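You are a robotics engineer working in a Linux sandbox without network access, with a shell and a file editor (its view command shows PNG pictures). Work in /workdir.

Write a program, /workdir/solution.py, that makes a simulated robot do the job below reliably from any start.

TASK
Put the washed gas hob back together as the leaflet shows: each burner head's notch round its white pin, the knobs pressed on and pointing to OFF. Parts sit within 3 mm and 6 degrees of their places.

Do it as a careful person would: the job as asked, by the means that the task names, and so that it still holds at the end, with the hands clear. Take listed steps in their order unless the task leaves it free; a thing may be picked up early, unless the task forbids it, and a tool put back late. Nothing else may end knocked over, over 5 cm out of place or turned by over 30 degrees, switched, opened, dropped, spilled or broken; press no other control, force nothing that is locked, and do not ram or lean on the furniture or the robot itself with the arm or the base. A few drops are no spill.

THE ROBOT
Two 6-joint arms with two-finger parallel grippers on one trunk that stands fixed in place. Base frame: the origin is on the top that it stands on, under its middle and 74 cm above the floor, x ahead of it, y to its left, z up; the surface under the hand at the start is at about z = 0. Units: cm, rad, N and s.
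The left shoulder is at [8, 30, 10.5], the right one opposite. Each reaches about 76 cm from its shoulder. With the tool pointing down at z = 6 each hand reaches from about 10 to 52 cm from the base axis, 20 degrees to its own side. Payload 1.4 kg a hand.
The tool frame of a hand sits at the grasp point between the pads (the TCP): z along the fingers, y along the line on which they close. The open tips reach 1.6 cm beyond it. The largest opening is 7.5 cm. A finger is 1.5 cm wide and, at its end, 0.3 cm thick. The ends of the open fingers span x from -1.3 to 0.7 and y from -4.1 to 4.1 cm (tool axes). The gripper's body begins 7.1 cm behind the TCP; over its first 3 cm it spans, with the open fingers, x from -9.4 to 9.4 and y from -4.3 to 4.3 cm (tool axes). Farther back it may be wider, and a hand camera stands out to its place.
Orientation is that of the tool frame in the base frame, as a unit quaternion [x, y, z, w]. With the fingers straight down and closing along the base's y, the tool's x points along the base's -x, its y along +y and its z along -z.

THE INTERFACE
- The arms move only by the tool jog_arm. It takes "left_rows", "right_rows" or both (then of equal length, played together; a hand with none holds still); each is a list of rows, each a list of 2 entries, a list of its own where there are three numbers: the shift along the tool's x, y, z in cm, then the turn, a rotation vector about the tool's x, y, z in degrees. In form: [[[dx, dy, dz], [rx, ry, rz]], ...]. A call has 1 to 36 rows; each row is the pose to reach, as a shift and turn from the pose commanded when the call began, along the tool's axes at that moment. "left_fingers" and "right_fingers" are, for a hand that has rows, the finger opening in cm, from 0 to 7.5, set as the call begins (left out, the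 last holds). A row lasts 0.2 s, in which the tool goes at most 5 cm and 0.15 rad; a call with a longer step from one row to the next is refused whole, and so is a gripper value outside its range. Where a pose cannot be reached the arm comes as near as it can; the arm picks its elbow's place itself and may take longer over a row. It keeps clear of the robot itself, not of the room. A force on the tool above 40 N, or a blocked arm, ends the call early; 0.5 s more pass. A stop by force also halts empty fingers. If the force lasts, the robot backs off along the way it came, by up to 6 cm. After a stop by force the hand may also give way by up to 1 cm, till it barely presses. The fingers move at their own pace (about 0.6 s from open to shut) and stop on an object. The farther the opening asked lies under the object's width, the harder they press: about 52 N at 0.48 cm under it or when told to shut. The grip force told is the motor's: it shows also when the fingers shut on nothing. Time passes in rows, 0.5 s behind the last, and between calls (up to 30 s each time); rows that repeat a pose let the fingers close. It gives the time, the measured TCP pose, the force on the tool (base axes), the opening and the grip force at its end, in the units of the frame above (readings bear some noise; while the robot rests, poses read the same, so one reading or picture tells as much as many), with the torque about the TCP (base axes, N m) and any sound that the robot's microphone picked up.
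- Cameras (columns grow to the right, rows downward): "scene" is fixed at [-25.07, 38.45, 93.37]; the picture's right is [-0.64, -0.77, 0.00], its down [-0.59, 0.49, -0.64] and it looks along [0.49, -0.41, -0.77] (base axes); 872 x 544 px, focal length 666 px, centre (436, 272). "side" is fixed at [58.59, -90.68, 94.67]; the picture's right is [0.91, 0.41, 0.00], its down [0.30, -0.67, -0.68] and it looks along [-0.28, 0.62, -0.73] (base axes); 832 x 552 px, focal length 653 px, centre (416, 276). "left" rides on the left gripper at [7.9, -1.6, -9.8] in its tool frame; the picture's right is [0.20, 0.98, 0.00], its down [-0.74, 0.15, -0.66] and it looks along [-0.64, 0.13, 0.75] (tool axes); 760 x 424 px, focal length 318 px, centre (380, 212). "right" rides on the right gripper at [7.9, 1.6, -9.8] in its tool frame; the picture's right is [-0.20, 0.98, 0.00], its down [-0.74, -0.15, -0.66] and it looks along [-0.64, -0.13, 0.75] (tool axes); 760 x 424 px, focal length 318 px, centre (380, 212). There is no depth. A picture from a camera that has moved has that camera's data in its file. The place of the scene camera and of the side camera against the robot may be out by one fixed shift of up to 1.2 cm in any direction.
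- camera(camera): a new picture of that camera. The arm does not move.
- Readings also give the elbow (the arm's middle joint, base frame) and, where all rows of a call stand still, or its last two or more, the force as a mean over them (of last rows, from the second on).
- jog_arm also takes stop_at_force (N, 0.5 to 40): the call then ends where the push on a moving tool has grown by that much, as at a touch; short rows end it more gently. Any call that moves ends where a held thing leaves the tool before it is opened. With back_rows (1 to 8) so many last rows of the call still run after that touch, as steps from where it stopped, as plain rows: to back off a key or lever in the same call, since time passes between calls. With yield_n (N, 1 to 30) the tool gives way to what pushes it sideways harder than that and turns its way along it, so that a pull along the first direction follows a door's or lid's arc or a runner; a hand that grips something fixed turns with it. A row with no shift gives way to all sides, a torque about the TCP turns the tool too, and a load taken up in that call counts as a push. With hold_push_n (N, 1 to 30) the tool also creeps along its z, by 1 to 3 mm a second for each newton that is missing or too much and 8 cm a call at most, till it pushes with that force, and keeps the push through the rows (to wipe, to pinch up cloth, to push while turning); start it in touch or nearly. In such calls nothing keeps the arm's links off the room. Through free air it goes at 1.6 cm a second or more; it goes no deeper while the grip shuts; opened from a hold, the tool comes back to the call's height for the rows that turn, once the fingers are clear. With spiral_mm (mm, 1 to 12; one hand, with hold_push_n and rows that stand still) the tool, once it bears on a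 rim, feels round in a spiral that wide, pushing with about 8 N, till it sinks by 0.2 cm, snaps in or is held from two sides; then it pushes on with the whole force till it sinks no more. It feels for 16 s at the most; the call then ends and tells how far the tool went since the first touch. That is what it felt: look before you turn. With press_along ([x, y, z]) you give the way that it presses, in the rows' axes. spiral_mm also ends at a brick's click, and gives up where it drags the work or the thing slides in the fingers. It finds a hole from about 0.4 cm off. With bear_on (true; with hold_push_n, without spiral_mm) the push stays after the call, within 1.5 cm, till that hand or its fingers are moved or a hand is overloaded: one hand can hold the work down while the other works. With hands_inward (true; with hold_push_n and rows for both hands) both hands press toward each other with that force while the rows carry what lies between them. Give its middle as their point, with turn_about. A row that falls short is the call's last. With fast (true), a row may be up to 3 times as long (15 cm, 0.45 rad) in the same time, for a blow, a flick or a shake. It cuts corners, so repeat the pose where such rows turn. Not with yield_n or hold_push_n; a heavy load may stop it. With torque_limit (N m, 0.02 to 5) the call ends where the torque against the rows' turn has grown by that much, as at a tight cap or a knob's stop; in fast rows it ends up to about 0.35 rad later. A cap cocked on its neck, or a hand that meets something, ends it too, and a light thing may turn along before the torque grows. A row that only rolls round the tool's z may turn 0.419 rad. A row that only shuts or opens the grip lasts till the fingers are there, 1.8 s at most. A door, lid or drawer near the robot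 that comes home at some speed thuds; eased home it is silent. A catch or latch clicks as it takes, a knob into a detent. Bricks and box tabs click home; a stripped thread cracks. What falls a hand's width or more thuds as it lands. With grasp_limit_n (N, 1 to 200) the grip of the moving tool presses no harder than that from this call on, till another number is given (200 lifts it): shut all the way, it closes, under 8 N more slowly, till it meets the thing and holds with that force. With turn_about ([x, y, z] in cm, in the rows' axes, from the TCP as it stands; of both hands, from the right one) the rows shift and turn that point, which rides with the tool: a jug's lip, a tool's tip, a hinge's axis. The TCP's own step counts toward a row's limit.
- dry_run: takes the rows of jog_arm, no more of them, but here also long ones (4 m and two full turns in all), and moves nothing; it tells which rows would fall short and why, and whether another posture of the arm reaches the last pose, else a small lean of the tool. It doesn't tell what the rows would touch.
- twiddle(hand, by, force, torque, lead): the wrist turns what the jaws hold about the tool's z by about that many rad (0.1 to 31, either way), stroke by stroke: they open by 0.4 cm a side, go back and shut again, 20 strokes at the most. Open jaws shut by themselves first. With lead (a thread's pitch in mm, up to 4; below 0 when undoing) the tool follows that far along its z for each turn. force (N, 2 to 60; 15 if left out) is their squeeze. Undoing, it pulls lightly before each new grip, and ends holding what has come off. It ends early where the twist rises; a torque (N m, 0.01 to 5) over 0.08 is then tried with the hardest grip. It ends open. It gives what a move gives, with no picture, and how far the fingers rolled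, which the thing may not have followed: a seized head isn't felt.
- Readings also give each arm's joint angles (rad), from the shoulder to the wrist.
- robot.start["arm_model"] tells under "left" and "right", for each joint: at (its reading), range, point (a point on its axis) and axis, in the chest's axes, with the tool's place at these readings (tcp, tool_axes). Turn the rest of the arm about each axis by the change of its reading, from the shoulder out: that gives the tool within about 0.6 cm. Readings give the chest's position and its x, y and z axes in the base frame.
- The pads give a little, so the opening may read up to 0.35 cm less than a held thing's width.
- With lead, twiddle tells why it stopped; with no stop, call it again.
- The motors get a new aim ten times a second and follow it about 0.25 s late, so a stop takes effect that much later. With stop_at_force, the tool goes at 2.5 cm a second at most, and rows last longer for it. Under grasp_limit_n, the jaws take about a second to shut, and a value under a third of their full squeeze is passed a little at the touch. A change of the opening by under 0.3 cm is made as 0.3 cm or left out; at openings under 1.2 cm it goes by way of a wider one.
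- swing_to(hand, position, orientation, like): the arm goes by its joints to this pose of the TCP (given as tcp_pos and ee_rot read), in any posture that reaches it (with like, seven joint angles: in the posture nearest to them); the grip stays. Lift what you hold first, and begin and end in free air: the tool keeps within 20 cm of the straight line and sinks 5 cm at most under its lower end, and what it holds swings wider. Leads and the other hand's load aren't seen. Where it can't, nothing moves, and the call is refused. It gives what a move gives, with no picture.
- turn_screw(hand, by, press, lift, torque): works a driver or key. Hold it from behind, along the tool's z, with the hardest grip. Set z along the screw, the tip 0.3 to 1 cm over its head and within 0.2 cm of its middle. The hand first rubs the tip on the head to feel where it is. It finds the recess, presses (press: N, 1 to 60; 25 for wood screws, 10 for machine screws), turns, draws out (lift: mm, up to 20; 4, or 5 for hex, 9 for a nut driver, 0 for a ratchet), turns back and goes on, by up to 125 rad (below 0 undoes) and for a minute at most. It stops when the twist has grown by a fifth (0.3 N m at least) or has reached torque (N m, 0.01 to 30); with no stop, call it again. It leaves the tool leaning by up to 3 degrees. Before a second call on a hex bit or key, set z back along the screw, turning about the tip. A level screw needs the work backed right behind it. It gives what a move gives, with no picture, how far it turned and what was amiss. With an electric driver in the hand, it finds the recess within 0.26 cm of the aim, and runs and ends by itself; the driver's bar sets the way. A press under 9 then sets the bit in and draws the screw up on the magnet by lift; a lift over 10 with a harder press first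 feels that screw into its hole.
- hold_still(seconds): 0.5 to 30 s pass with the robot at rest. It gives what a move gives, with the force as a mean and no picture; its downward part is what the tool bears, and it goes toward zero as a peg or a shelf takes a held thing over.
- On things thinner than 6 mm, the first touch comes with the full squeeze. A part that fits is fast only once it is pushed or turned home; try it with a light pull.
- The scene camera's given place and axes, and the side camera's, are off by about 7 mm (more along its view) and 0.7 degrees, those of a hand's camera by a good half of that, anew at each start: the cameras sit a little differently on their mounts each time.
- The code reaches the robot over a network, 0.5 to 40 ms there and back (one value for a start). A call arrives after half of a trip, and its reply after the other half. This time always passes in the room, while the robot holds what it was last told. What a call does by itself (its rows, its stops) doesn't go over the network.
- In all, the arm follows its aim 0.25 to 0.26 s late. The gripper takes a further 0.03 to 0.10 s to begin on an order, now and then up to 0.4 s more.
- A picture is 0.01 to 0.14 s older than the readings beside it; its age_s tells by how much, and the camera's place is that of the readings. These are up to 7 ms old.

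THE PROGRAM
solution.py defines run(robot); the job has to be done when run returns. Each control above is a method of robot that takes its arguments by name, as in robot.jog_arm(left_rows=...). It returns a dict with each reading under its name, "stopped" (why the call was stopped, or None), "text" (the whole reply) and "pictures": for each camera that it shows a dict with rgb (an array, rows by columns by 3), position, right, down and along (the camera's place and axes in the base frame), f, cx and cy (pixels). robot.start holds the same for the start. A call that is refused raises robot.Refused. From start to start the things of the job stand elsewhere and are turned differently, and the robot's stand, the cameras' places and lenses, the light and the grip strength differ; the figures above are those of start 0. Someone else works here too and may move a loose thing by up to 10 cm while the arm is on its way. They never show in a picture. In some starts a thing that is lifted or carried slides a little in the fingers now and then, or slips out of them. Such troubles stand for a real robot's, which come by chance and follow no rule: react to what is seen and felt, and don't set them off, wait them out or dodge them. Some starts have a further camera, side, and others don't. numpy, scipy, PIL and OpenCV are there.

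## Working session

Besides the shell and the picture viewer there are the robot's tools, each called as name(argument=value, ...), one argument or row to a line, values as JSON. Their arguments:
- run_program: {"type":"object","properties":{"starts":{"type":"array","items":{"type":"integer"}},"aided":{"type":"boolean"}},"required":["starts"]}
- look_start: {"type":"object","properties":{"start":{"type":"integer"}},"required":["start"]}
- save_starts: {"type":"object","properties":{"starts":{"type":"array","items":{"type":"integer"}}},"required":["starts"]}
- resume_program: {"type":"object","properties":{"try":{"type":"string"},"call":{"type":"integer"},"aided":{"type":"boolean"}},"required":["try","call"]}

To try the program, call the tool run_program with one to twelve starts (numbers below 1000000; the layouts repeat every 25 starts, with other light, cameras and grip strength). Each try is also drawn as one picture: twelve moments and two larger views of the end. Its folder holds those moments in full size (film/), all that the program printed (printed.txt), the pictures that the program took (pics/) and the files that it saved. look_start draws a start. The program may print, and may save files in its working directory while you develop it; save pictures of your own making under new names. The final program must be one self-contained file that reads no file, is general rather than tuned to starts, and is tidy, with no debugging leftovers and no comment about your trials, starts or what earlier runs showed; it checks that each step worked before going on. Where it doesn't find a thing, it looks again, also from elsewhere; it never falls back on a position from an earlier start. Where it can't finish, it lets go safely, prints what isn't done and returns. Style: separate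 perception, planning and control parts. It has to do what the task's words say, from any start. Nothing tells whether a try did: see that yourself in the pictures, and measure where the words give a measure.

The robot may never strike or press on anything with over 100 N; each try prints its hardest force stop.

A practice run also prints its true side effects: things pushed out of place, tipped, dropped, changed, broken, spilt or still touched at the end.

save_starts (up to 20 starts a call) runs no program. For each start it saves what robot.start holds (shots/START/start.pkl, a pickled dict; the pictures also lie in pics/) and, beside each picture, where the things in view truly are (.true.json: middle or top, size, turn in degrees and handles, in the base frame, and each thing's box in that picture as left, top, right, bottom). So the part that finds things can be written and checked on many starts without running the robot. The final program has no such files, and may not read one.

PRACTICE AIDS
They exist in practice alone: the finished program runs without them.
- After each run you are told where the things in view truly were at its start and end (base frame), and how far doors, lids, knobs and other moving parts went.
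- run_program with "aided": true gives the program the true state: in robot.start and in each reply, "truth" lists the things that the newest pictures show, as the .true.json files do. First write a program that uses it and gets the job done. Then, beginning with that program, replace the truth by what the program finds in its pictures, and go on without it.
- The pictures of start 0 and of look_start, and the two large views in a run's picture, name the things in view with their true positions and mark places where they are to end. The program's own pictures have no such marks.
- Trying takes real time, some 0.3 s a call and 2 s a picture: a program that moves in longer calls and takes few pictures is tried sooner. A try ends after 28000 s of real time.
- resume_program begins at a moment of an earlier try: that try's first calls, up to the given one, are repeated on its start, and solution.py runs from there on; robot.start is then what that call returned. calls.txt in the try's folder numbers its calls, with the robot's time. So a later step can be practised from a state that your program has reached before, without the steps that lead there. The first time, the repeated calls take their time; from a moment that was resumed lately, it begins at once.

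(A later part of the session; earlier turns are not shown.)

```bash
cd /workdir/dev; cat p3_fit.py p4_kin.py
```

```text
# ======================================================================================
# Perception: fitting shapes to pictures
# ======================================================================================

SHARP = 11  # pixels to the cm from which fine details, such as a head's notch and slots, can be told apart


class View:
    """One picture. Poses called `seen` are in its camera's frame (right, down, along)."""

    BORDER = 90

    def __init__(self, picture):
        self.owner, self.wobble = None, np.r_[[0.02] * 3, [rad(0.03)] * 3]
        self.rgb = np.ascontiguousarray(picture["rgb"], np.uint8)
        self.grey = self.rgb[..., 1:3].mean(2, dtype=np.float32)
        self.f = float(picture["f"])
        self.centre = np.array([picture["cx"], picture["cy"]], float) - 0.5
        axes = np.c_[picture["right"], picture["down"], picture["along"]]
        self.told = pose(picture["position"], Rotation.from_matrix(axes).as_matrix())
        self.size = np.array(self.grey.shape[::-1])
        self.blockers, self.layers = [], {}

    def place(self, errors):
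        """The camera's pose, given the errors of its owner."""
        return self.told @ from_twist(errors) if len(errors) else self.told

    def pinned(self, camera):
        """The same view, with its camera's pose taken as known."""
        view = View.__new__(View)
        view.__dict__.update(self.__dict__, owner=None, told=camera, wobble=np.full(6, 1e-4))
        return view

    def pixels(self, points):
        return self.f * points[..., :2] / np.maximum(points[..., 2:], 1e-3) + self.centre

    def rays(self, pixels):
        return np.c_[(pixels - self.centre) / self.f, np.ones(len(pixels))]

    def inside(self, pixels, margin=2):
        return np.all((pixels > margin) & (pixels < self.size - 1 - margin), axis=-1)

    def read(self, pixels, image=None):
        grid = np.asarray(pixels, np.float32).reshape(len(pixels), -1, 2)
        image = self.grey if image is None else image
        values = cv2.remap(image, grid, None, cv2.INTER_LINEAR, borderMode=cv2.BORDER_REPLICATE)
        return values.reshape(pixels.shape[:-1] + image.shape[2:]).astype(np.float32)

    def layer(self, sector):
        """Where edges lie that get brighter towards one of 16 directions; from 16 on, of either sign. It has a border."""
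        if sector not in self.layers:
            smooth, level = cv2.GaussianBlur(self.grey, (0, 0), 1.0), cv2.blur(self.grey, (9, 9)) + 30
            gx, gy = (cv2.Sobel(smooth, cv2.CV_32F, *d, ksize=3) / (4 * level) for d in ((1, 0), (0, 1)))
            size = np.hypot(gx, gy) + 1e-6
            facing = (gx * np.cos(sector * np.pi / 8) + gy * np.sin(sector * np.pi / 8)) / size
            layer = (np.abs(facing) if sector >= 16 else np.maximum(facing, 0)) ** 8 * np.minimum(size / 0.12, 1)
            layer = cv2.dilate(layer.astype(np.float32), cv2.getStructuringElement(cv2.MORPH_ELLIPSE, (5, 5)))
            self.layers[sector] = np.pad((255 * cv2.GaussianBlur(layer, (0, 0), 1.25)).astype(np.uint8), self.BORDER)
        return self.layers[sector]

    def in_sight(self, points, others=()):
        """Which of these points are in the picture and hidden by nothing that is known."""
        clear = (points[:, 2] > 1) & self.inside(self.pixels(points))
        for shape, seen in list(self.blockers) + list(others):
            if clear.any():
                clear[clear] = shape.entry(seen, np.zeros(3), points[clear]) > 0.999
        return clear


class Edges:
    """The edge samples of a shape that a view should show.

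    Of a dark shape only the outline counts, and from close by its "rim" and the "lip" and "floor" of an inner wall.
    From close by, a "rounded" edge counts only as an outline, and a "skirt" may be brighter than its own shadow.
    """

    def __init__(self, view, shape, seen, others=(), tags=None):
        rows = shape.edges(inv(seen)[:3, 3])
        index = np.arange(len(rows))
        if tags is not None:
            index = index[np.isin(rows[:, 9], shape.numbers(tags))]
        points = apply(seen, rows[index, :3])
        index = index[shape.entry(seen, np.zeros(3), points) > 0.999]
        self.view, self.shape = view, shape
        self._take(rows, index, seen)
        if len(index):
            covered = [np.isfinite(shape.entry(seen, np.zeros(3), view.rays(self.at + s * self.normal), 0.0))
                       for s in (-2.0, 2.0)]
            outward = covered[0].astype(int) - covered[1]
            sharp = view.f >= SHARP * apply(seen, self.points)[:, 2]
            if shape.dark:
                sign = np.where(self.sign == 0, outward, self.sign)
                bright = sign * self.turned * ~(sharp & self.tagged("skirt"))
                rows[index, 6:9] = bright[:, None] * np.cross(rows[index, 3:6], self.sight)
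                facing = (unit(self.points[:, :2]) * self.sight[:, :2]).sum(1)
                wall = sharp & (facing > 0.1) & ((facing < 0.55) | self.tagged("floor"))
                index = index[np.where(self.tagged("lip", "floor"), wall, (sign != 0) | sharp & self.tagged("rim"))]
            else:
                index = index[(outward != 0) | ~(sharp & self.tagged("rounded"))]
            self._take(rows, index, seen)
        self.total = len(index)
        points = apply(seen, self.points)
        clear = view.in_sight(points, others)
        for s in (-2.5, 2.5):
            beside = view.rays(self.at + s * self.normal) * points[:, 2:]
            clear &= view.in_sight(beside, others)
        self._take(rows, index[clear], seen)

    def _take(self, rows, index, seen):
        self.index, self.points, self.tag = index, rows[index, :3], rows[index, 9].astype(int)
        tangents, bright = rows[index, 3:6], rows[index, 6:9]
        self.at = self.project(seen)
        along = unit(self.view.pixels(apply(seen, self.points + 0.01 * tangents)) - self.at)
        self.normal = np.c_[along[:, 1], -along[:, 0]]
        self.sight = unit(self.points - inv(seen)[:3, 3])

        def side(direction):
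            moved = self.view.pixels(apply(seen, self.points + 0.01 * direction)) - self.at
            return np.sign((moved * self.normal).sum(1).round(6))

        self.sign, self.turned = side(bright), side(np.cross(tangents, self.sight))

    def tagged(self, *tags):
        return np.isin(self.tag, self.shape.numbers(tags))

    def project(self, seen):
        return self.view.pixels(apply(seen, self.points))

    def measure(self, reach):
        """Finds for each sample the likeliest edge within `reach` pixels along its normal."""
        count = len(self.at)
        self.found, self.strength = self.at.copy(), np.zeros(count)
        if not count:
            return self
        steps = np.arange(-reach - 1.5, reach + 1.6, 0.5)
        tangent = np.c_[-self.normal[:, 1], self.normal[:, 0]]
        line = self.at[:, None] + steps[:, None] * self.normal[:, None]
        profile = sum(self.view.read(line + s * tangent[:, None]) for s in (-1.2, -0.4, 0.4, 1.2)) / 4
        low, high, steps = profile[:, :-4], profile[:, 4:], steps[2:-2]
        slope = (high - low + profile[:, 3:-1] - profile[:, 1:-3]) / 2
        level = (high + low).mean(1, keepdims=True) / 2 + 30
        slope = np.where(self.sign[:, None] == 0, np.abs(slope), slope * self.sign[:, None]) / level
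        left, mid, right = slope[:, :-2], slope[:, 1:-1], slope[:, 2:]
        peak = (mid >= left) & (mid > right) & (mid > 0.02)
        merit = peak * np.sqrt(np.abs(mid)) * np.exp(-0.5 * (steps[1:-1] / reach) ** 2)
        row, best = np.arange(count), merit.argmax(1)
        a, b, c = left[row, best], mid[row, best], right[row, best]
        offset = steps[1:-1][best] + 0.25 * np.clip((a - c) / (a - 2 * b + c - 1e-9), -1, 1)
        self.found = self.at + offset[:, None] * self.normal
        self.strength = peak[row, best] * np.clip(b / 0.12, 0, 1)
        return self

    def misfit(self, seen):
        return ((self.project(seen) - self.found) * self.normal).sum(1)

    def agreement(self, tolerance=1.0):
        """Per sample, from 0 to 1: how well an edge lies where it should."""
        error = ((self.at - self.found) * self.normal).sum(1)
        return self.strength * np.exp(-0.5 * (error / tolerance) ** 2)


class Target:
    """A shape in a view, whose pose there is a function of the unknowns of a fit."""

    def __init__(self, view, shape, seen, others=None, tags=None):
        self.view, self.shape, self.seen, self.tags = view, shape, seen, tags
        self.others = others or (lambda x: ())

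    def edges(self, x):
        return Edges(self.view, self.shape, self.seen(x), self.others(x), self.tags)


class Fit:
    """Adjusts unknowns, each zero give or take its `spread`, till the targets' edges lie on the pictures'."""

    NOISE = 0.7

    def __init__(self, targets, spread, start=None, reaches=(6, 4, 3, 2, 2)):
        prior = np.diag(1 / np.asarray(spread, float) ** 2)
        x = np.zeros(len(prior)) if start is None else np.array(start, float)
        info = prior
        for reach in reaches:
            edges = [target.edges(x).measure(reach) for target in targets]
            for scale in (reach / 2, reach / 3, reach / 4):
                info, pull = prior.copy(), prior @ x
                for target, e in zip(targets, edges):
                    error = e.misfit(target.seen(x))
                    slopes = np.array([e.misfit(target.seen(x + h)) - error for h in 1e-4 * np.eye(len(x))]) / 1e-4
                    weight = e.strength / (1 + (error / scale) ** 2) ** 2 / max(self.NOISE, reach / 3) ** 2
                    info += (slopes * weight) @ slopes.T
                    pull += (slopes * weight) @ error
                x = x - np.linalg.solve(info, pull)
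        self.x, self.covariance = x, np.linalg.inv(info)
        self.edges = [target.edges(x).measure(2) for target in targets]
        agreement = np.concatenate([e.agreement() for e in self.edges])
        self.count = len(agreement)
        self.shown = self.count / max(1, sum(e.total for e in self.edges))
        faint = np.concatenate([e.shape.dark & (e.sign == 0) for e in self.edges])
        self.score = agreement.sum() / (np.where(faint, agreement, 1).sum() + 3)

    def merit(self):
        return self.score - 0.002 * self.x @ self.x


def best_shift(edges, reach):
    """The shift in the picture, of up to `reach` pixels, that lays the most samples on edges like theirs.

    Gives the shift and the share of the samples that it lays well.
    """
    view, reach = edges[0].view, min(int(reach), View.BORDER)
    at, normal, sign = (np.concatenate([getattr(e, name) for e in edges]) for name in ("at", "normal", "sign"))
    heading = np.arctan2(normal[:, 1], normal[:, 0]) + np.pi * (sign < 0)
    sectors = np.round(heading / (np.pi / 8)).astype(int) % np.where(sign == 0, 8, 16) + 16 * (sign == 0)
    v, u = np.mgrid[-reach:reach + 1, -reach:reach + 1]
    total = np.zeros(u.shape, np.float32)
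    for sector, (left, top) in zip(sectors, np.round(at).astype(int) + View.BORDER - reach):
        total += view.layer(sector)[top:top + len(u), left:left + len(u)]
    best = (total * (1 - 0.15 * (u * u + v * v) / reach ** 2)).argmax()
    return np.array([u.flat[best], v.flat[best]], float), total.flat[best] / 255 / (len(at) + 3)


# ======================================================================================
# The arms' kinematics
# ======================================================================================

DOWN = np.diag([-1.0, 1.0, -1.0])


def turns(axis, angles):
    """Rotation matrices about a coordinate axis, one for each angle."""
    angles = np.asarray(angles, float)
    i, j = (axis + 1) % 3, (axis + 2) % 3
    R = np.zeros(angles.shape + (3, 3))
    R[..., axis, axis] = 1
    R[..., i, i] = R[..., j, j] = np.cos(angles)
    R[..., j, i] = np.sin(angles)
    R[..., i, j] = -R[..., j, i]
    return R


def poses(positions, rotations):
    T = np.zeros(np.broadcast_shapes(positions.shape[:-1], rotations.shape[:-2]) + (4, 4))
    T[..., :3, :3], T[..., :3, 3], T[..., 3, 3] = rotations, positions, 1
    return T


def tool_axes(heading, lean):
    """The fingers point down and lean towards `heading`; the camera is on the other side."""
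    return turns(2, heading) @ turns(1, -np.asarray(lean)) @ DOWN


def carried(T, spheres):
    """Where spheres (x, y, z, radius) in the tool's frame are, for each tool pose."""
    return T[..., None, :3, 3] + spheres[:, :3] @ np.swapaxes(T[..., :3, :3], -1, -2)


def link_spheres(links):
    """Places and radii of spheres at the middle and the end of each link."""
    return (np.stack([a + s * (b - a) for a, b, _ in links for s in (0.5, 1)], -2),
            np.repeat([radius for *_, radius in links], 2))


class Arm:
    """Joints, in this order: azimuth, shoulder, elbow, wrist pitch, wrist yaw, roll. All methods take arrays."""

    SHOULDER, UPPER, FORE, WRIST, HAND = (2.0, 0, 10.5), (0, 0, 26.4), (24.5, 0, 6.0), (7.4, 0, 0), (4.4, 0, 16.63)
    TOOL = np.array([[0.0, 0, 1], [0, 1, 0], [-1, 0, 0]])
    HAND_RODS = [((-2, 0, -12), (9, 0, -12.5), 3.6), ((-4, -4, -8.5), (-4, 4, -8.5), 4.5),
                 ((-2.5, 4, -5), (0, 3.9, 0), 2.2), ((-2.5, -4, -5), (0, -3.9, 0), 2.2)]
    STIFFNESS = np.array([8000, 8000, 8000, 1000, 1000, 1000])  # N cm per rad
    USUAL_ERRORS = np.r_[rad([0, 0.9, 0.3, 0, 0, 0]), 0.4, 0, -0.2, rad([0, -1.0])]
    ERROR_SPREADS = np.r_[rad([0.6, 0.7, 0.8, 3, 2.5, 2.5]), 1.0, 0.8, 0.4, rad([0.4, 0.7])]
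    READINGS = [0, 1, 3, 4, 5, 6]
    ZERO = np.array([0, 0, np.pi / 2, 0, np.pi / 2, 0])

    # The robot doesn't let these spheres on the right hand into these rods. The left arm is the mirror image.
    FINGER_GUARDS = np.array([(0.1, 0, 1, 1.3), (-1.5, -0.9, -2.3, 3), (-7.3, 0.7, -6.8, 3.1), (-0.2, 1.3, -5.3, 2)])
    SIDE_GUARDS = np.array([(-4.7, 5.9, -10.4, 0.2), (-8.9, 3.4, -5.5, 0.9), (-7.3, 1.5, -9.6, 3.2)])
    PALM_GUARDS = np.array([(10.5, 0, -10.3, -0.2), (8.5, 1.8, -11.3, 2.1), (-5, 1, -12, 5)])
    TURRET_RODS = [Rod((1.4, -2, 10.5), (3.2, 0.2, 9.4), 3.3), Rod((2.6, 0.3, 10.7), (1, 0.3, 12.5), 3.6)]
    UPPER_ROD = Rod((0.7, -0.8, 3.2), (-4.1, 0.3, 23), 3.6)
    FOOT_ROD, COLUMN_ROD = Rod((0, -7.2, 3.6), (0, 7.2, 3.6), 4), Rod((0, 0, 0), (0, 0, 9.6), 5.7)
    MAST_RODS = [Rod((1.5, 0, 1.9), (-1.1, 0, 7.4), 3.9), Rod((1.4, 0, 4.6), (-8.1, 0, 33.4), 1.6)]

    def __init__(self, start, side):
        model = start["arm_model"][side]
        self.base = np.r_[np.add(model["point"][0], start["chest position"])[:2].round(1), 0]
        self.offsets, self.stand, self.ideal = np.zeros(6), np.eye(3), self
        mirror = np.sign(model["axis"][0][2])
        self.signs = np.array([mirror, 1, 1, 1, -mirror, mirror])
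        ends = (np.array(model["range"])[self.READINGS].T - self.ZERO) * self.signs
        self.low, self.high = ends.min(0), ends.max(0)

    def erring(self, errors):
        """The arm as it truly is, given the errors of its six joints, of its place and of how upright it stands."""
        arm = copy.copy(self)
        arm.offsets, arm.base, arm.stand = errors[:6], self.base + errors[6:9], turn((*errors[9:], 0))
        return arm

    def joints(self, reading):
        return (np.array(reading)[self.READINGS] - self.ZERO) * self.signs

    def reading(self, q):
        return np.insert(q * self.signs + self.ZERO, 2, 0.0)

    def chain(self, q):
        """The tool's pose, the joints' places from shoulder to wrist, and the axes of the wrist's link."""
        q = np.asarray(q, float) + self.offsets
        R = self.stand @ turns(2, q[..., 0])
        places = [self.base + R @ self.SHOULDER]
        for i, link in ((1, self.UPPER), (2, self.FORE), (3, self.WRIST)):
            R = R @ turns(1, q[..., i])
            places.append(places[-1] + R @ link)
        axes = R @ turns(2, q[..., 4]) @ turns(0, q[..., 5]) @ self.TOOL
        return poses(places[-1] + axes @ self.HAND, axes), places, R

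    def tool(self, q):
        return self.chain(q)[0]

    def effort(self, q, point, lift):
        """How far beyond q the joints must be sent for a point in the tool's frame to bear an upright force."""
        heights = (self.tool(q[..., None, :] + 1e-4 * np.eye(7, 6)) @ (*point, 1))[..., 2]
        return np.asarray(lift)[..., None] * (heights[..., :6] - heights[..., 6:]) / 1e-4 / self.STIFFNESS

    def bend(self, out, up):
        """Shoulder and elbow that put the forearm's end so far from the shoulder, and the stretch then left."""
        upper, fore, span = self.UPPER[2], np.hypot(self.FORE[0], self.FORE[2]), np.hypot(out, up)
        bend = np.arccos(np.clip((span ** 2 - upper ** 2 - fore ** 2) / (2 * upper * fore), -1, 1))
        shoulder = np.arctan2(out, up) - np.arctan2(fore * np.sin(bend), upper + fore * np.cos(bend))
        return shoulder, bend - np.arctan2(self.FORE[0], self.FORE[2]), upper + fore - span

    def solve(self, T):
        """The joints for tool poses, and by how many cm the arm could still stretch (below 0: out of reach)."""
        wrist = (T[..., :3, 3] - T[..., :3, :3] @ self.HAND - self.base) @ self.stand
        azimuth = np.arctan2(wrist[..., 1], wrist[..., 0])
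        local = turns(2, -azimuth) @ self.stand.T @ T[..., :3, :3] @ self.TOOL.T
        pitch = wrap(np.arctan2(-local[..., 2, 0], local[..., 0, 0]) - np.pi / 2) + np.pi / 2
        yaw = np.arcsin(np.clip(local[..., 1, 0], -1, 1))
        roll = np.arctan2(-local[..., 1, 2], local[..., 1, 1])
        shoulder, elbow, stretch = self.bend(norm(wrist[..., :2]) - self.WRIST[0] * np.cos(pitch) - self.SHOULDER[0],
                                             wrist[..., 2] + self.WRIST[0] * np.sin(pitch) - self.SHOULDER[2])
        return np.stack([azimuth, shoulder, elbow, pitch - shoulder - elbow, yaw, roll], -1) - self.offsets, stretch

    def room(self, q):
        """How far the joints are from the nearest end of a range."""
        return np.minimum(q - self.low, self.high - q).min(-1)

    def links(self, q):
        """The arm down to the gripper's body, as rods: (one end, other end, radius)."""
        T, (shoulder, elbow, fore, wrist), axes = self.chain(q)
        bend = elbow + turns(2, q[..., 0]) @ turns(1, q[..., 1] + q[..., 2]) @ (3.0, 0, 5.0)
        palm = T[..., :3, 3] + T[..., :3, :3] @ (-4.4, 0, -11.5)
        return [(shoulder, elbow, 3.9), (elbow, bend, 5.0), (bend, fore, 3.9), (fore, wrist, 4.6),
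                (wrist, wrist + axes @ (0, 0, 5.5), 3.9), (wrist, palm, 4.8)]

    def leeway(self, q, opening, load):
        """How far the hand and its load, given as spheres, stay from where the robot is in its own way."""
        arm, mirror = self.ideal, (1, -np.sign(self.base[1]), 1)
        paired = np.r_[self.FINGER_GUARDS + (0, opening / 2, 0, 0), self.SIDE_GUARDS]
        spheres = np.r_[paired, paired * (1, -1, 1, 1), self.PALM_GUARDS * (*mirror, 1), load - (0, 0, 0, 1)]
        T, (shoulder, *_), _ = arm.chain(q)
        hand, turret = carried(T, spheres), turns(2, q[..., 0])
        near = [rod.distance((hand - arm.base) @ turret * mirror) for rod in self.TURRET_RODS]
        near.append(self.UPPER_ROD.distance((hand - shoulder[..., None, :]) @ turret @ turns(1, q[..., 1]) * mirror))
        links, radii = link_spheres(arm.links(q)[2:])
        points, other = np.concatenate([hand, links], -2), arm.base * (1, -1, 1)
        fixed = [rod.distance(points) for rod in self.MAST_RODS] + [self.COLUMN_ROD.distance(points - other)]
        fixed += [self.FOOT_ROD.distance(points - base) for base in (arm.base, other)]
        return np.minimum((np.min(near, axis=0) - spheres[:, 3]).min(-1),
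                          (np.min(fixed, axis=0) - np.r_[spheres[:, 3], radii + 0.5]).min(-1))

    def body(self, q, whole=True):
        """The arm as it hides things and stands in the way; if not whole, then only up to the elbow."""
        rods = [(self.base + 3 * UP, self.base + 9 * UP, 4.8)] + self.links(q)
        rods += [(*apply(self.tool(q), ends), radius) for *ends, radius in self.HAND_RODS]
        plate = Block.box((-3.9, 3.9), (-10.2, 10.2), (0, 0.6), pose(self.base))
        return Shape([plate] + [Rod(*rod) for rod in (rods if whole else rods[:2])])
```

```bash
cd /workdir/dev; cat p5_map.py
```

```text
# ======================================================================================
# Perception: where the things are, and how the cameras and arms err
# ======================================================================================


class Estimate:
    """A Kalman filter. Each owner (a thing, an arm or a fixed camera) has some numbers in it."""

    def __init__(self):
        self.mean, self.covariance, self.owners = np.zeros(0), np.zeros((0, 0)), []

    def index(self, owner):
        return np.flatnonzero([other == owner for other in self.owners])

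    def of(self, owner):
        return self.mean[self.index(owner)]

    def forget(self, owner):
        keep = np.array([other != owner for other in self.owners], bool)
        self.mean, self.covariance = self.mean[keep], self.covariance[np.ix_(keep, keep)]
        self.owners = [other for other in self.owners if other != owner]

    def enter(self, owner, mean, spread):
        self.forget(owner)
        self.mean = np.r_[self.mean, mean]
        self.covariance = block_diag(self.covariance, np.diag(np.square(spread)))
        self.owners += [owner] * len(spread)


class Thing:
    """The hob or a part. Its numbers in the estimate are its place and how it is turned from its first guess.

    A part that has gone `astray` may lie at any height and askew; any other lies flat on the table.
    """

    def __init__(self, estimate, kind, astray=False):
        self.estimate, self.kind, self.shape, self.astray = estimate, kind, kind.shape, astray
        self.axes, self.merit, self.examined = np.eye(3), 0.0, False

    def place(self, v):
        return pose(v[:3], self.axes @ turn(v[3:]))

    @property
    def pose(self):
        return self.place(self.estimate.of(self))

    def guess(self, T, across, yaw=rad(10), height=0.02, tilt=rad(0.2)):
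        """Forgets what was known of its place: it is at T, give or take these spreads."""
        self.axes = T[:3, :3]
        self.estimate.enter(self, np.r_[T[:3, 3], 0, 0, 0],
                            [across, across, height, tilt, tilt, yaw if self.kind.period else 1e-3])
        return self

    def lies_flat(self, T):
        return abs(T[2, 3]) < 0.7 and tilt_of(T) < rad(8 if self.kind.radius < 5 else 3)

    def near(self, T, across):
        """A part lies about at T."""
        if self.astray:
            return self.guess(T, across, height=1.2, tilt=rad(12))
        return self.guess(flat(*T[:2, 3], 0, yaw_of(T)), across, height=0.12, tilt=rad(0.3))


class Sighting:
    """A thing fitted to a view, within what the estimate allows.

    `riders` are shapes fixed to the thing, each with its pose on it; they are fitted along with it.
    Shapes `around` it are given likewise, but only hide it.
    `hiding` are shapes that may stand in the way, each with its pose in the camera's frame.
    The fit sets out from the pose `start` if there is one; if not, the thing is searched for.
    """

    GOOD = 0.74

    def __init__(self, view, thing, riders=(), around=(), hiding=(), tags=None, start=None):
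        self.view, self.thing, estimate = view, thing, thing.estimate
        camera, own = estimate.index(view.owner), estimate.index(thing)
        self.index = np.r_[camera, own]
        mean = np.r_[estimate.mean[self.index], np.zeros(6)]

        def seen(v):
            return inv(view.place(v[:len(camera)]) @ from_twist(v[-6:])) @ thing.place(v[len(camera):-6])

        expected = seen(mean)
        slopes = np.array([twist(inv(expected) @ seen(mean + h)) for h in 1e-5 * np.eye(len(mean))]).T / 1e-5
        prior = block_diag(estimate.covariance[np.ix_(self.index, self.index)], np.diag(view.wobble ** 2))
        self.slopes, self.root = slopes[:, :-6], np.linalg.cholesky(slopes @ prior @ slopes.T)
        self.doubt = np.linalg.norm(self.root[:3], 2)
        self.at = lambda x: expected @ from_twist(self.root @ x)
        group = [(thing.shape, np.eye(4))] + list(riders)
        self.targets = [self._target(member, group + list(around), list(hiding), tags) for member in group]
        if start is None:
            self.fit = self._search()
        else:
            start = inv(view.place(mean[:len(camera)])) @ start
            self.fit = Fit(self.targets, np.ones(6), np.linalg.solve(self.root, twist(inv(expected) @ start)))
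        self.seen, self.score, self.shown = self.at(self.fit.x), self.fit.score, self.fit.shown
        self.surprise = norm(self.fit.x)

    def _target(self, member, group, hiding, tags):
        def others(x):
            return [(other[0], self.at(x) @ other[1]) for other in group if other is not member] + hiding

        return Target(self.view, member[0], lambda x: self.at(x) @ member[1], others, tags)

    def _search(self):
        """Fits from the expected pose and then from others, each first shifted about in the picture."""
        draws, fits = np.random.default_rng(0).normal(0, 1.3, (12, 6)), []
        for start in np.r_[np.zeros((1, 6)), draws]:
            edges = [target.edges(start) for target in self.targets]
            if sum(len(e.at) for e in edges) < 8:
                return Fit(self.targets, np.ones(6), start, reaches=(2,)) if not fits else max(fits, key=Fit.merit)
            at = [np.concatenate([e.project(target.seen(start + h)) for target, e in zip(self.targets, edges)])
                  for h in np.r_[np.zeros((1, 6)), 0.01 * np.eye(6)]]
            moves = (np.array(at[1:]) - at[0]) / 0.01
            shifts = moves.mean(1)
            warp = np.sqrt(np.square(moves - shifts[:, None]).sum((0, 2)).mean())
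            shift = best_shift(edges, max(3 * np.linalg.norm(shifts, 2), 4) + norm(start @ shifts))[0]
            start = start + shifts @ np.linalg.solve(shifts.T @ shifts + np.eye(2), shift)
            fits.append(Fit(self.targets, np.ones(6), start, (9, 6, 4, 3, 2, 2) if warp > 3 else (5, 3, 2, 2)))
            if fits[-1].score > self.GOOD or len(fits) > 2 + 2 * warp:
                break
        return max(fits, key=Fit.merit)

    def agreement(self, *tags):
        """How well the thing's edges of these tags are borne out."""
        edges = self.fit.edges[0]
        chosen = edges.tagged(*tags)
        return edges.agreement()[chosen].sum() / (chosen.sum() + 1)

    def merit(self):
        return self.score + self.agreement("mark", "notch") / 4

    def accept(self):
        """Lets the estimate learn from this sighting."""
        estimate = self.thing.estimate
        gain = np.linalg.solve(self.root, self.slopes @ estimate.covariance[self.index]).T
        estimate.mean = estimate.mean + gain @ self.fit.x
        estimate.covariance = estimate.covariance + gain @ (self.fit.covariance - np.eye(6)) @ gain.T

    @property
    def resolution(self):
        """Pixels to the cm."""
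        return self.view.f / self.seen[2, 3]

    def tone(self):
        """The colour of the thing's top, as a share of that of its surroundings."""
        kind, around = self.thing.kind, np.linspace(0, 2 * np.pi, 40, endpoint=False)
        (radius, z), around_it = kind.face, kind.radius + (5 if self.thing.astray else 1.6)
        colours = []
        for r, height, own in ((radius, z, []), (around_it, 0, [(kind.shape, self.seen)])):
            points = apply(self.seen, np.c_[r * np.cos(around), r * np.sin(around), 0 * around + height])
            points = points[self.view.in_sight(points, own)]
            if not len(points):
                return np.ones(3)
            colours.append(np.median(self.view.read(self.view.pixels(points), self.view.rgb), axis=0) + 1)
        return colours[0] / colours[1]

    @property
    def pose(self):
        """The thing's pose as this camera has it; the arm that took the picture errs alike nearby."""
        return self.view.place(self.thing.estimate.of(self.view.owner)) @ self.seen


class Plan:
    """A view laid flat on level planes, to search them for outlines."""

    def __init__(self, view, camera, cell, reach=85):
        self.view, self.camera, self.cell = view, camera, cell
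        xs, ys = np.arange(-30, reach, 2.0), np.arange(-reach - 20, reach + 21, 2.0)
        coarse = np.stack(np.meshgrid(xs, ys, [2.0], indexing="ij"), -1)[:, :, 0]
        sight = coarse - camera[:3, 3]
        usable = view.in_sight(apply(inv(camera), coarse.reshape(-1, 3))).reshape(coarse.shape[:2])
        usable &= -sight[..., 2] > 0.28 * norm(sight)
        self.grid = np.zeros((0, 0, 2))
        if usable.any():
            low, high = coarse[usable].min(0)[:2] - 8, coarse[usable].max(0)[:2] + 8
            self.grid = np.stack(np.meshgrid(*(np.arange(a, b, cell) for a, b in zip(low, high)), indexing="ij"), -1)
            self.grid = self.grid.astype(np.float32)
            blur = 0.35 * cell * view.f / np.quantile(norm(sight[usable]), 0.2)
            self.image = cv2.GaussianBlur(np.log(view.grey + 30), (0, 0), max(blur, 0.4))

    def edges(self, z, faint):
        """Direction towards the brighter side, and strength from 0 to 1, of the edges on the plane at z."""
        points = apply(inv(self.camera), np.dstack([self.grid, np.full(self.grid.shape[:2], z)]))
        pixels = self.view.pixels(points)
        level = cv2.GaussianBlur(self.view.read(pixels, self.image), (0, 0), 0.6)
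        gx, gy = (cv2.Sobel(level, cv2.CV_32F, *d, ksize=3) / 4 for d in ((0, 1), (1, 0)))
        size = np.hypot(gx, gy) + 1e-6
        return gx / size, gy / size, np.minimum(size / faint, 1) * (self.view.inside(pixels) & (points[..., 2] > 1))

    @staticmethod
    def facing(edges, angle, signed):
        gx, gy, strength = edges
        match = gx * np.float32(np.cos(angle)) + gy * np.float32(np.sin(angle))
        match = np.square(np.square(np.square(np.maximum(match, 0) if signed else match)))
        return cv2.dilate((match * strength).astype(np.float32), cv2.getStructuringElement(cv2.MORPH_CROSS, (3, 3)))

    def fetch(self, layer, offset):
        """For each cell, the layer's value at that offset from it."""
        i, j = np.round(np.divide(offset, self.cell))
        return cv2.warpAffine(layer, np.float32([[1, 0, -j], [0, 1, -i]]), layer.shape[::-1], flags=cv2.INTER_NEAREST)

    def circles(self, circles, signed, level=0.0):
        """For each cell, how well it is the middle of circles (radius, z of near half, z of far half, bright side)."""
        total, count = 0, 24
        away = self.grid - self.camera[:2, 3].astype(np.float32)
        for radius, near, far, bright in circles:
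            edges = [self.edges(level + z, 0.2 if signed else 0.1) for z in (near, far)]
            for a in np.arange(count) * 2 * np.pi / count:
                out = np.array([np.cos(a), np.sin(a)], np.float32)
                halves = [self.fetch(self.facing(e, a + np.pi * (bright < 0), signed), radius * out) for e in edges]
                total = total + np.where(away @ out < -radius, *halves)
        return total / (count * len(circles))

    def peaks(self, scores, least, most):
        top = (scores >= cv2.dilate(scores, np.ones((11, 11), np.uint8))) & (scores > least)
        found = sorted(zip(scores[top].tolist(), self.grid[top].tolist()), reverse=True)
        return found[:most]

    def hobs(self):
        """The likeliest poses of the hob, the best first."""
        if not self.grid.size:
            return []
        edges = self.edges(HOB_TOP, 0.1)
        burners = [self.circles([*HOB.circles, (1.9 if size == "large" else 1.3, CUP_TOP, CUP_TOP, 1),
                                 (1.4 if size == "large" else 0.8, CUP_TOP, CUP_TOP, 1)], False, HOB_TOP) for size in BURNERS]
        found = []
        for yaw in rad(np.arange(-90, 91, 2.0)):
            axes, total = turn((0, 0, yaw))[:2, :2], 0
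            for k in (0, 1):
                layer = self.facing(edges, yaw + k * np.pi / 2, False)
                along = np.linspace(-0.95, 0.95, 16)[:, None] * HOB_HALF[1 - k] * axes[:, 1 - k]
                side = sum(self.fetch(layer, offset) for offset in along) / 16
                total = total + sum(self.fetch(side, sign * HOB_HALF[k] * axes[:, k]) for sign in (1, -1))
            total = total + 2 * sum(self.fetch(layer, axes @ at) for layer, at in zip(burners, BURNERS.values()))
            found += [(score, *at, yaw) for score, at in self.peaks(total, 1.0, 2)]
        distinct = []
        for _, x, y, yaw in sorted(found, reverse=True):
            if all(np.hypot(x - T[0, 3], y - T[1, 3]) + 20 * abs(yaw - yaw_of(T)) > 3 for T in distinct):
                distinct.append(flat(x, y, HOB_TOP, yaw))
        return distinct[:5]


def likely_turns(view, kind, seen, hiding=()):
    """The turns about its own axis that lay a part's details best on the picture."""
    step = rad({"head": 2, "support": 5, "knob": 10}[kind.family])
    angles = np.arange(0, kind.period - 1e-6, step)
    scores = []
    for angle in angles:
        agreement = Edges(view, kind.shape, seen @ flat(0, 0, 0, angle), hiding, TURNED_TAGS).measure(3).agreement(1.5)
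        scores.append(agreement.sum() / (len(agreement) + 3))
    scores = np.array(scores)
    peaks = np.flatnonzero((scores >= np.roll(scores, 1)) & (scores >= np.roll(scores, -1)))
    return angles[peaks[np.argsort(-scores[peaks])[:3]]]


def examine(view, thing, T, hiding):
    """Fits a part that is about at T and turned anyhow. Returns the sighting that its guess is left at."""
    kind = thing.kind
    sighting = Sighting(view, thing.near(T, 3.0), hiding=hiding, tags=ROUND_TAGS, start=T)
    if not kind.period or sighting.score < 0.3 or kind.family == "head" and sighting.resolution < SHARP:
        return sighting
    options = [sighting.pose @ flat(0, 0, 0, angle) for angle in likely_turns(view, kind, sighting.seen, hiding)]
    trials = [Sighting(view, thing.near(option, 3.0), hiding=hiding, start=option) for option in options]
    best = int(np.argmax([trial.merit() for trial in trials]))
    thing.near(options[best], 3.0)
    return trials[best]
```

```bash
cd /workdir/dev; cat p6_scene.py
```

```text
class HandView(View):
    """A picture of a hand's camera, which is placed by the arm's joints."""

    def __init__(self, picture, hand):
        super().__init__(picture)
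        self.owner, self.wobble = hand.side, np.r_[[0.1] * 3, [rad(0.3)] * 3]
        self.arm, self.q, self.mount, self.opening = hand.nominal, hand.q, hand.mount, hand.opening

    def place(self, errors):
        return self.arm.erring(errors).tool(self.q) @ self.mount

    def fingers(self, mount):
        return [(shape, inv(mount) @ pose((0, sign * self.opening / 2, 0))) for sign, shape in FINGERS.items()]


def fit_mount(views):
    """Where a hand's camera truly sits in the tool's frame, from the outlines of the fingers; None if they don't show."""
    told = views[0].mount

    def target(view, k):
        return Target(view.pinned(told), view.fingers(told)[k][0], lambda x: view.fingers(told @ from_twist(x))[k][1])

    targets = [target(view, k) for view in views for k in (0, 1)]
    for each in targets:
        each.view.blockers = []
    fits = [Fit(targets, [0.4] * 3 + [rad(0.3)] * 3, (*start, 0, 0, 0, 0), (10, 6, 3, 2, 2))
            for start in itertools.product((-0.4, 0, 0.4), repeat=2)]
    best = max(fits, key=lambda fit: fit.score)
    return told @ from_twist(best.x) if best.score > 0.6 else None


def measure(view, kind, expected, across, angle, hiding=()):
    """Fits a part that is about at `expected` in the camera's frame, give or take these spreads.

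    Its surroundings hide the same pieces of it wherever the fit takes it, so that it gains nothing by sinking.
    """
    pinned, hiding = view.pinned(inv(expected)), [(shape, inv(expected) @ T) for shape, T in hiding]
    turned = np.diff(kind.shape.slots[:2]) * (0, 1, -1) if kind.family == "head" else [0]
    parts = [Thing(Estimate(), kind).guess(flat(0, 0, 0, yaw), across, angle, across, angle) for yaw in turned]
    return max((Sighting(pinned, part, around=[(shape, inv(part.pose) @ T) for shape, T in hiding]) for part in parts),
               key=Sighting.merit)


def plausible(sighting, least=0.66):
    """Whether what was fitted looks like that kind of part, in outline and in colour."""
    kind, tone = sighting.thing.kind, sighting.tone()
    gleaming = kind is RING or sighting.resolution >= SHARP
    low, high = (0.42, 1.5) if kind.family == "head" else (0, 0.85 if gleaming else 0.55)
    return (sighting.score > least and sighting.shown > 0.4 and low < tone.mean() < high
            and tone.max() < 1.4 * tone.min() and (kind is not KNOB or sighting.agreement("mark") > 0.3))


class Scene:
    """All that is known of the table: the hob, the parts that lie about and the parts that are in place."""

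    def __init__(self):
        self.estimate, self.hands = Estimate(), {}
        self.hob, self.loose, self.placed, self.views, self.doubts = None, [], [], [], []

    def add_hand(self, hand):
        self.hands[hand.side] = hand
        self.estimate.enter(hand.side, Arm.USUAL_ERRORS, Arm.ERROR_SPREADS)

    def arm(self, hand):
        return hand.nominal.erring(self.estimate.of(hand.side))

    def camera(self, view):
        return view.place(self.estimate.of(view.owner))

    def view(self, name, picture):
        if name in self.hands:
            view = HandView(picture, self.hands[name])
            view.blockers = view.fingers(view.mount) + [(PALM, inv(view.mount))]
        else:
            view = View(picture)
            view.owner = name
            if not len(self.estimate.index(name)):
                self.estimate.enter(name, np.zeros(6), [0.9, 0.9, 1.1] + [rad(0.6)] * 3)
        world = inv(self.camera(view))
        view.blockers += [(MAST, world)]
        view.blockers += [(self.arm(hand).body(hand.q, whole=side != name), world) for side, hand in self.hands.items()]
        return view

    def keep(self, view):
        """Keeps a view, to tell later where the table is bare."""
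        view.layers.clear()
        self.views = self.views[-24:] + [view]

    def things(self, without=None):
        """The shapes on the table with their poses."""
        things = [(part.shape, part.pose) for part in self.loose if part is not without]
        if self.hob and without is not self.hob:
            things += [(HOB.shape, self.hob.pose)] + [(shape, self.hob.pose @ T) for shape, T in self.placed]
        return things

    def hiding(self, view, without=None):
        """What may hide something in a view, with poses in the camera's frame."""
        world, hand = inv(self.camera(view)), self.hands.get(view.owner)
        things = [(shape, world @ T) for shape, T in self.things(without)]
        if hand and hand.load and without is not hand:
            things.append((hand.load.shape, inv(view.mount) @ hand.held))
        return things

    def find_hob(self, view):
        for T in Plan(view, self.camera(view), 0.4).hobs():
            hob = Thing(self.estimate, HOB).guess(T, 3.0, rad(4))
            sighting = Sighting(view, hob, start=None if view.owner in self.hands else T)
            if sighting.score > 0.68 and sighting.shown > 0.4 and sighting.agreement("cup") > 0.6:
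                sighting.accept()
                self.hob = hob
                return
            self.estimate.forget(hob)

    def sight_hob(self, view, hiding=()):
        """Finds the hob in a view, learning from it how that camera errs. None if it doesn't show well."""
        sighting = Sighting(view, self.hob, self.placed, hiding=self.hiding(view, self.hob) + list(hiding))
        if sighting.score < (0.45 if sighting.doubt < 0.5 else 0.58) or sighting.fit.count < 50 or sighting.surprise > 7:
            return None
        sighting.accept()
        return sighting

    def on_table(self, points):
        """Which of these points are where a loose part can lie: not under the hob, in the leaflet or beyond the wall."""
        x, y, _ = apply(inv(self.hob.pose), points).T
        return (x < WALL_AT - 1) & ((x < -HOB_HALF[0] - 1) | (np.abs(y) > HOB_HALF[1] + 1))

    def search(self, view, kinds):
        """Looks for parts of these kinds all over the table in a view, and adds them to the loose ones."""
        camera = self.camera(view)
        plan, hiding = Plan(view, camera, 0.25), self.hiding(view)[len(self.loose):]
        for kind in kinds if plan.grid.size else ():
            peaks = plan.peaks(plan.circles(kind.circles, kind.shape.dark), 0.55, 40)
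            spots = np.array([(*at, kind.height / 2) for _, at in peaks]).reshape(-1, 3)
            for at in spots[self.on_table(spots) & view.in_sight(apply(inv(camera), spots), hiding)][:5]:
                part = Thing(self.estimate, kind)
                sighting = examine(view, part, flat(*at[:2]), hiding)
                self.estimate.forget(part)
                if plausible(sighting):
                    self._note(part, sighting)

    def search_astray(self, view, kind, near):
        """Looks for a part that may lie askew, on the table or on the hob, within two hands' widths of a place."""
        camera, hiding, bare = self.camera(view), self.hiding(view), copy.copy(view)
        bare.blockers, found = [], []
        spots = np.array([(x, y, z) for x in range(-20, 21, 5) for y in range(-20, 21, 5) for z in (0, 5, 7.5)
                          if np.hypot(x, y) < 23]) + (*near[:2], 0)
        inside = (np.abs(apply(inv(self.hob.pose), spots)[:, :2]) - HOB_HALF).max(1)
        spots = spots[np.where(spots[:, 2] > 0, inside < 1, inside > -1)]
        tips = [np.zeros(3)] + [turn((0, 0, rad(a)))[:, 0] * rad(tilt) for tilt in (14, 32) for a in range(0, 360, 45)]
        for spot, tip in itertools.product(spots[view.in_sight(apply(inv(camera), spots + UP))], tips):
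            seen = inv(camera) @ pose(spot + UP * norm(tip) * kind.radius * (0.3 if kind.radius < 5 else 1), turn(tip))
            edges = Edges(bare, kind.shape, seen, tags=("outline", "rim", "skirt", "recess"))
            if len(edges.at) > 0.6 * edges.total:
                shift, share = best_shift([edges], 3.6 * view.f / seen[2, 3])
                ray = view.rays(view.pixels(seen[None, :3, 3]) + shift)[0]
                found.append((share, camera @ pose(ray * seen[2, 3], seen[:3, :3])))
        tried = [T[:3, 3] for shape, T in self.things() if shape is kind.shape] * 3
        found = [T for share, T in sorted(found, key=lambda each: -each[0]) if share > 0.4]
        for T in itertools.islice((T for T in found if sum(norm(T[:3, 3] - at) < 2 for at in tried) < 3), 12):
            tried.append(T[:3, 3])
            part = Thing(self.estimate, kind, astray=True)
            sighting = examine(view, part, T, hiding)
            self.estimate.forget(part)
            if plausible(sighting, 0.6) and self.rests(kind, sighting.pose):
                self._note(part, sighting)

    def rests(self, kind, T):
        """Whether a part at T would lie on something, and within nothing."""
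        points = apply(T, kind.shape.samples[:, :3])
        gaps = np.min([points[:, 2]] + [shape.distance(place, points) for shape, place in self.things()], axis=0)
        twins = [place for shape, place in self.things() if shape is kind.shape and norm((place - T)[:3, 3]) < 1.5]
        behind = min(shape.distance(self.hob.pose, points).min() for shape in (LEAFLET, WALL))
        return -1.2 < gaps.min() < 2.2 and behind > -1.5 and not twins

    def _note(self, part, sighting):
        """Keeps a find, unless a better one has its place."""
        T = sighting.pose
        part.merit = sighting.score * min(1, sighting.shown / 0.8) ** 0.5 - 0.5 / sighting.resolution - 0.04 * part.astray
        part.merit -= 0.06 * sum(kind is part.kind and norm(T[:3, 3] - at) < 4 for kind, at in self.doubts)
        part.astray = part.astray and not part.lies_flat(T)
        rivals = [other for other in self.loose
                  if norm((other.pose - T)[:2, 3]) < 0.7 * (other.kind.radius + part.kind.radius)]
        if all(part.merit > other.merit for other in rivals):
            for other in rivals:
                self.remove(other)
            self.loose.append(part.near(T, 1.0))

    def add(self, kind, T, astray=False):
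        """Notes a part that the robot itself has left at T."""
        part = Thing(self.estimate, kind, astray).near(T, 1.0)
        part.merit = 1.0
        self.loose.append(part)
        return part

    def remove(self, part):
        self.loose.remove(part)
        self.estimate.forget(part)

    def dismiss(self, part):
        """Drops a find that wasn't borne out. The same find counts for less the next time."""
        self.doubts.append((part.kind, part.pose[:3, 3]))
        self.remove(part)

    def parts(self, kind, merit=0.0):
        """The finds of a kind, the surest first, but before them any that lies on the hob."""
        return sorted((part for part in self.loose if part.kind is kind and part.merit > merit),
                      key=lambda part: -part.merit - (part.pose[2, 3] > HOB_TOP - 1))

    def sight_part(self, view, part):
        """Finds a loose part from close by, where it was or near it. None if it isn't there."""
        hiding, before = self.hiding(view, part), part.pose
        sighting = Sighting(view, part, hiding=hiding) if part.examined else None
        if not (sighting and sighting.score > 0.55 and sighting.shown > 0.3 and sighting.surprise < 4.5):
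            sighting = Sighting(view, part.near(before, 1.0), hiding=hiding, tags=ROUND_TAGS)
            sighting = examine(view, part, sighting.pose, hiding)
            if part.astray and part.lies_flat(sighting.pose):
                part.astray = False
                sighting = examine(view, part, sighting.pose, hiding)
            if not plausible(sighting, 0.6):
                part.near(before, 1.0)
                return None
        sighting.accept()
        part.merit = max(part.merit, sighting.score)
        part.examined |= sighting.resolution >= (SHARP if part.kind.radius < 5 else 0.7 * SHARP)
        return sighting

    def sight_load(self, view):
        """The pose in the tool's frame of the part that the view's hand holds, or None if it isn't there."""
        hand = self.hands[view.owner]
        expected, hiding = inv(view.mount) @ hand.held, self.hiding(view, hand)
        sighting = measure(view, hand.load, expected, 0.15, rad(2.5), hiding)
        for across, angle in ((0.4, rad(4)), (0.5, rad(12))):
            if sighting.score < 0.65:
                wider = measure(view, hand.load, expected, across, angle, hiding)
                sighting = wider if wider.score > sighting.score + 0.06 else sighting
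        return view.mount @ sighting.seen if sighting.score > 0.38 else None

    def is_bare(self, at, radius):
        """Whether one of the views of the table shows it bare all over this circle."""
        grid = np.stack(np.meshgrid(*[np.arange(-radius, radius, 0.4)] * 2, [0.0]), -1)[:, :, 0]
        within = norm(grid) < radius
        for view in self.views:
            points = apply(inv(self.camera(view)), grid + (*at[:2], 0))
            if view.in_sight(points[within]).mean() > 0.97 and view.f / points[..., 2].max() > 3:
                colours = np.log(view.read(view.pixels(points), view.rgb) + 30)
                detail = cv2.GaussianBlur(colours, (0, 0), 0.8) - cv2.GaussianBlur(colours, (0, 0), 3)
                if np.abs(detail[within]).max() < 0.1 and np.ptp(np.median(colours[within], axis=0)) < 0.35:
                    return True
        return False
```

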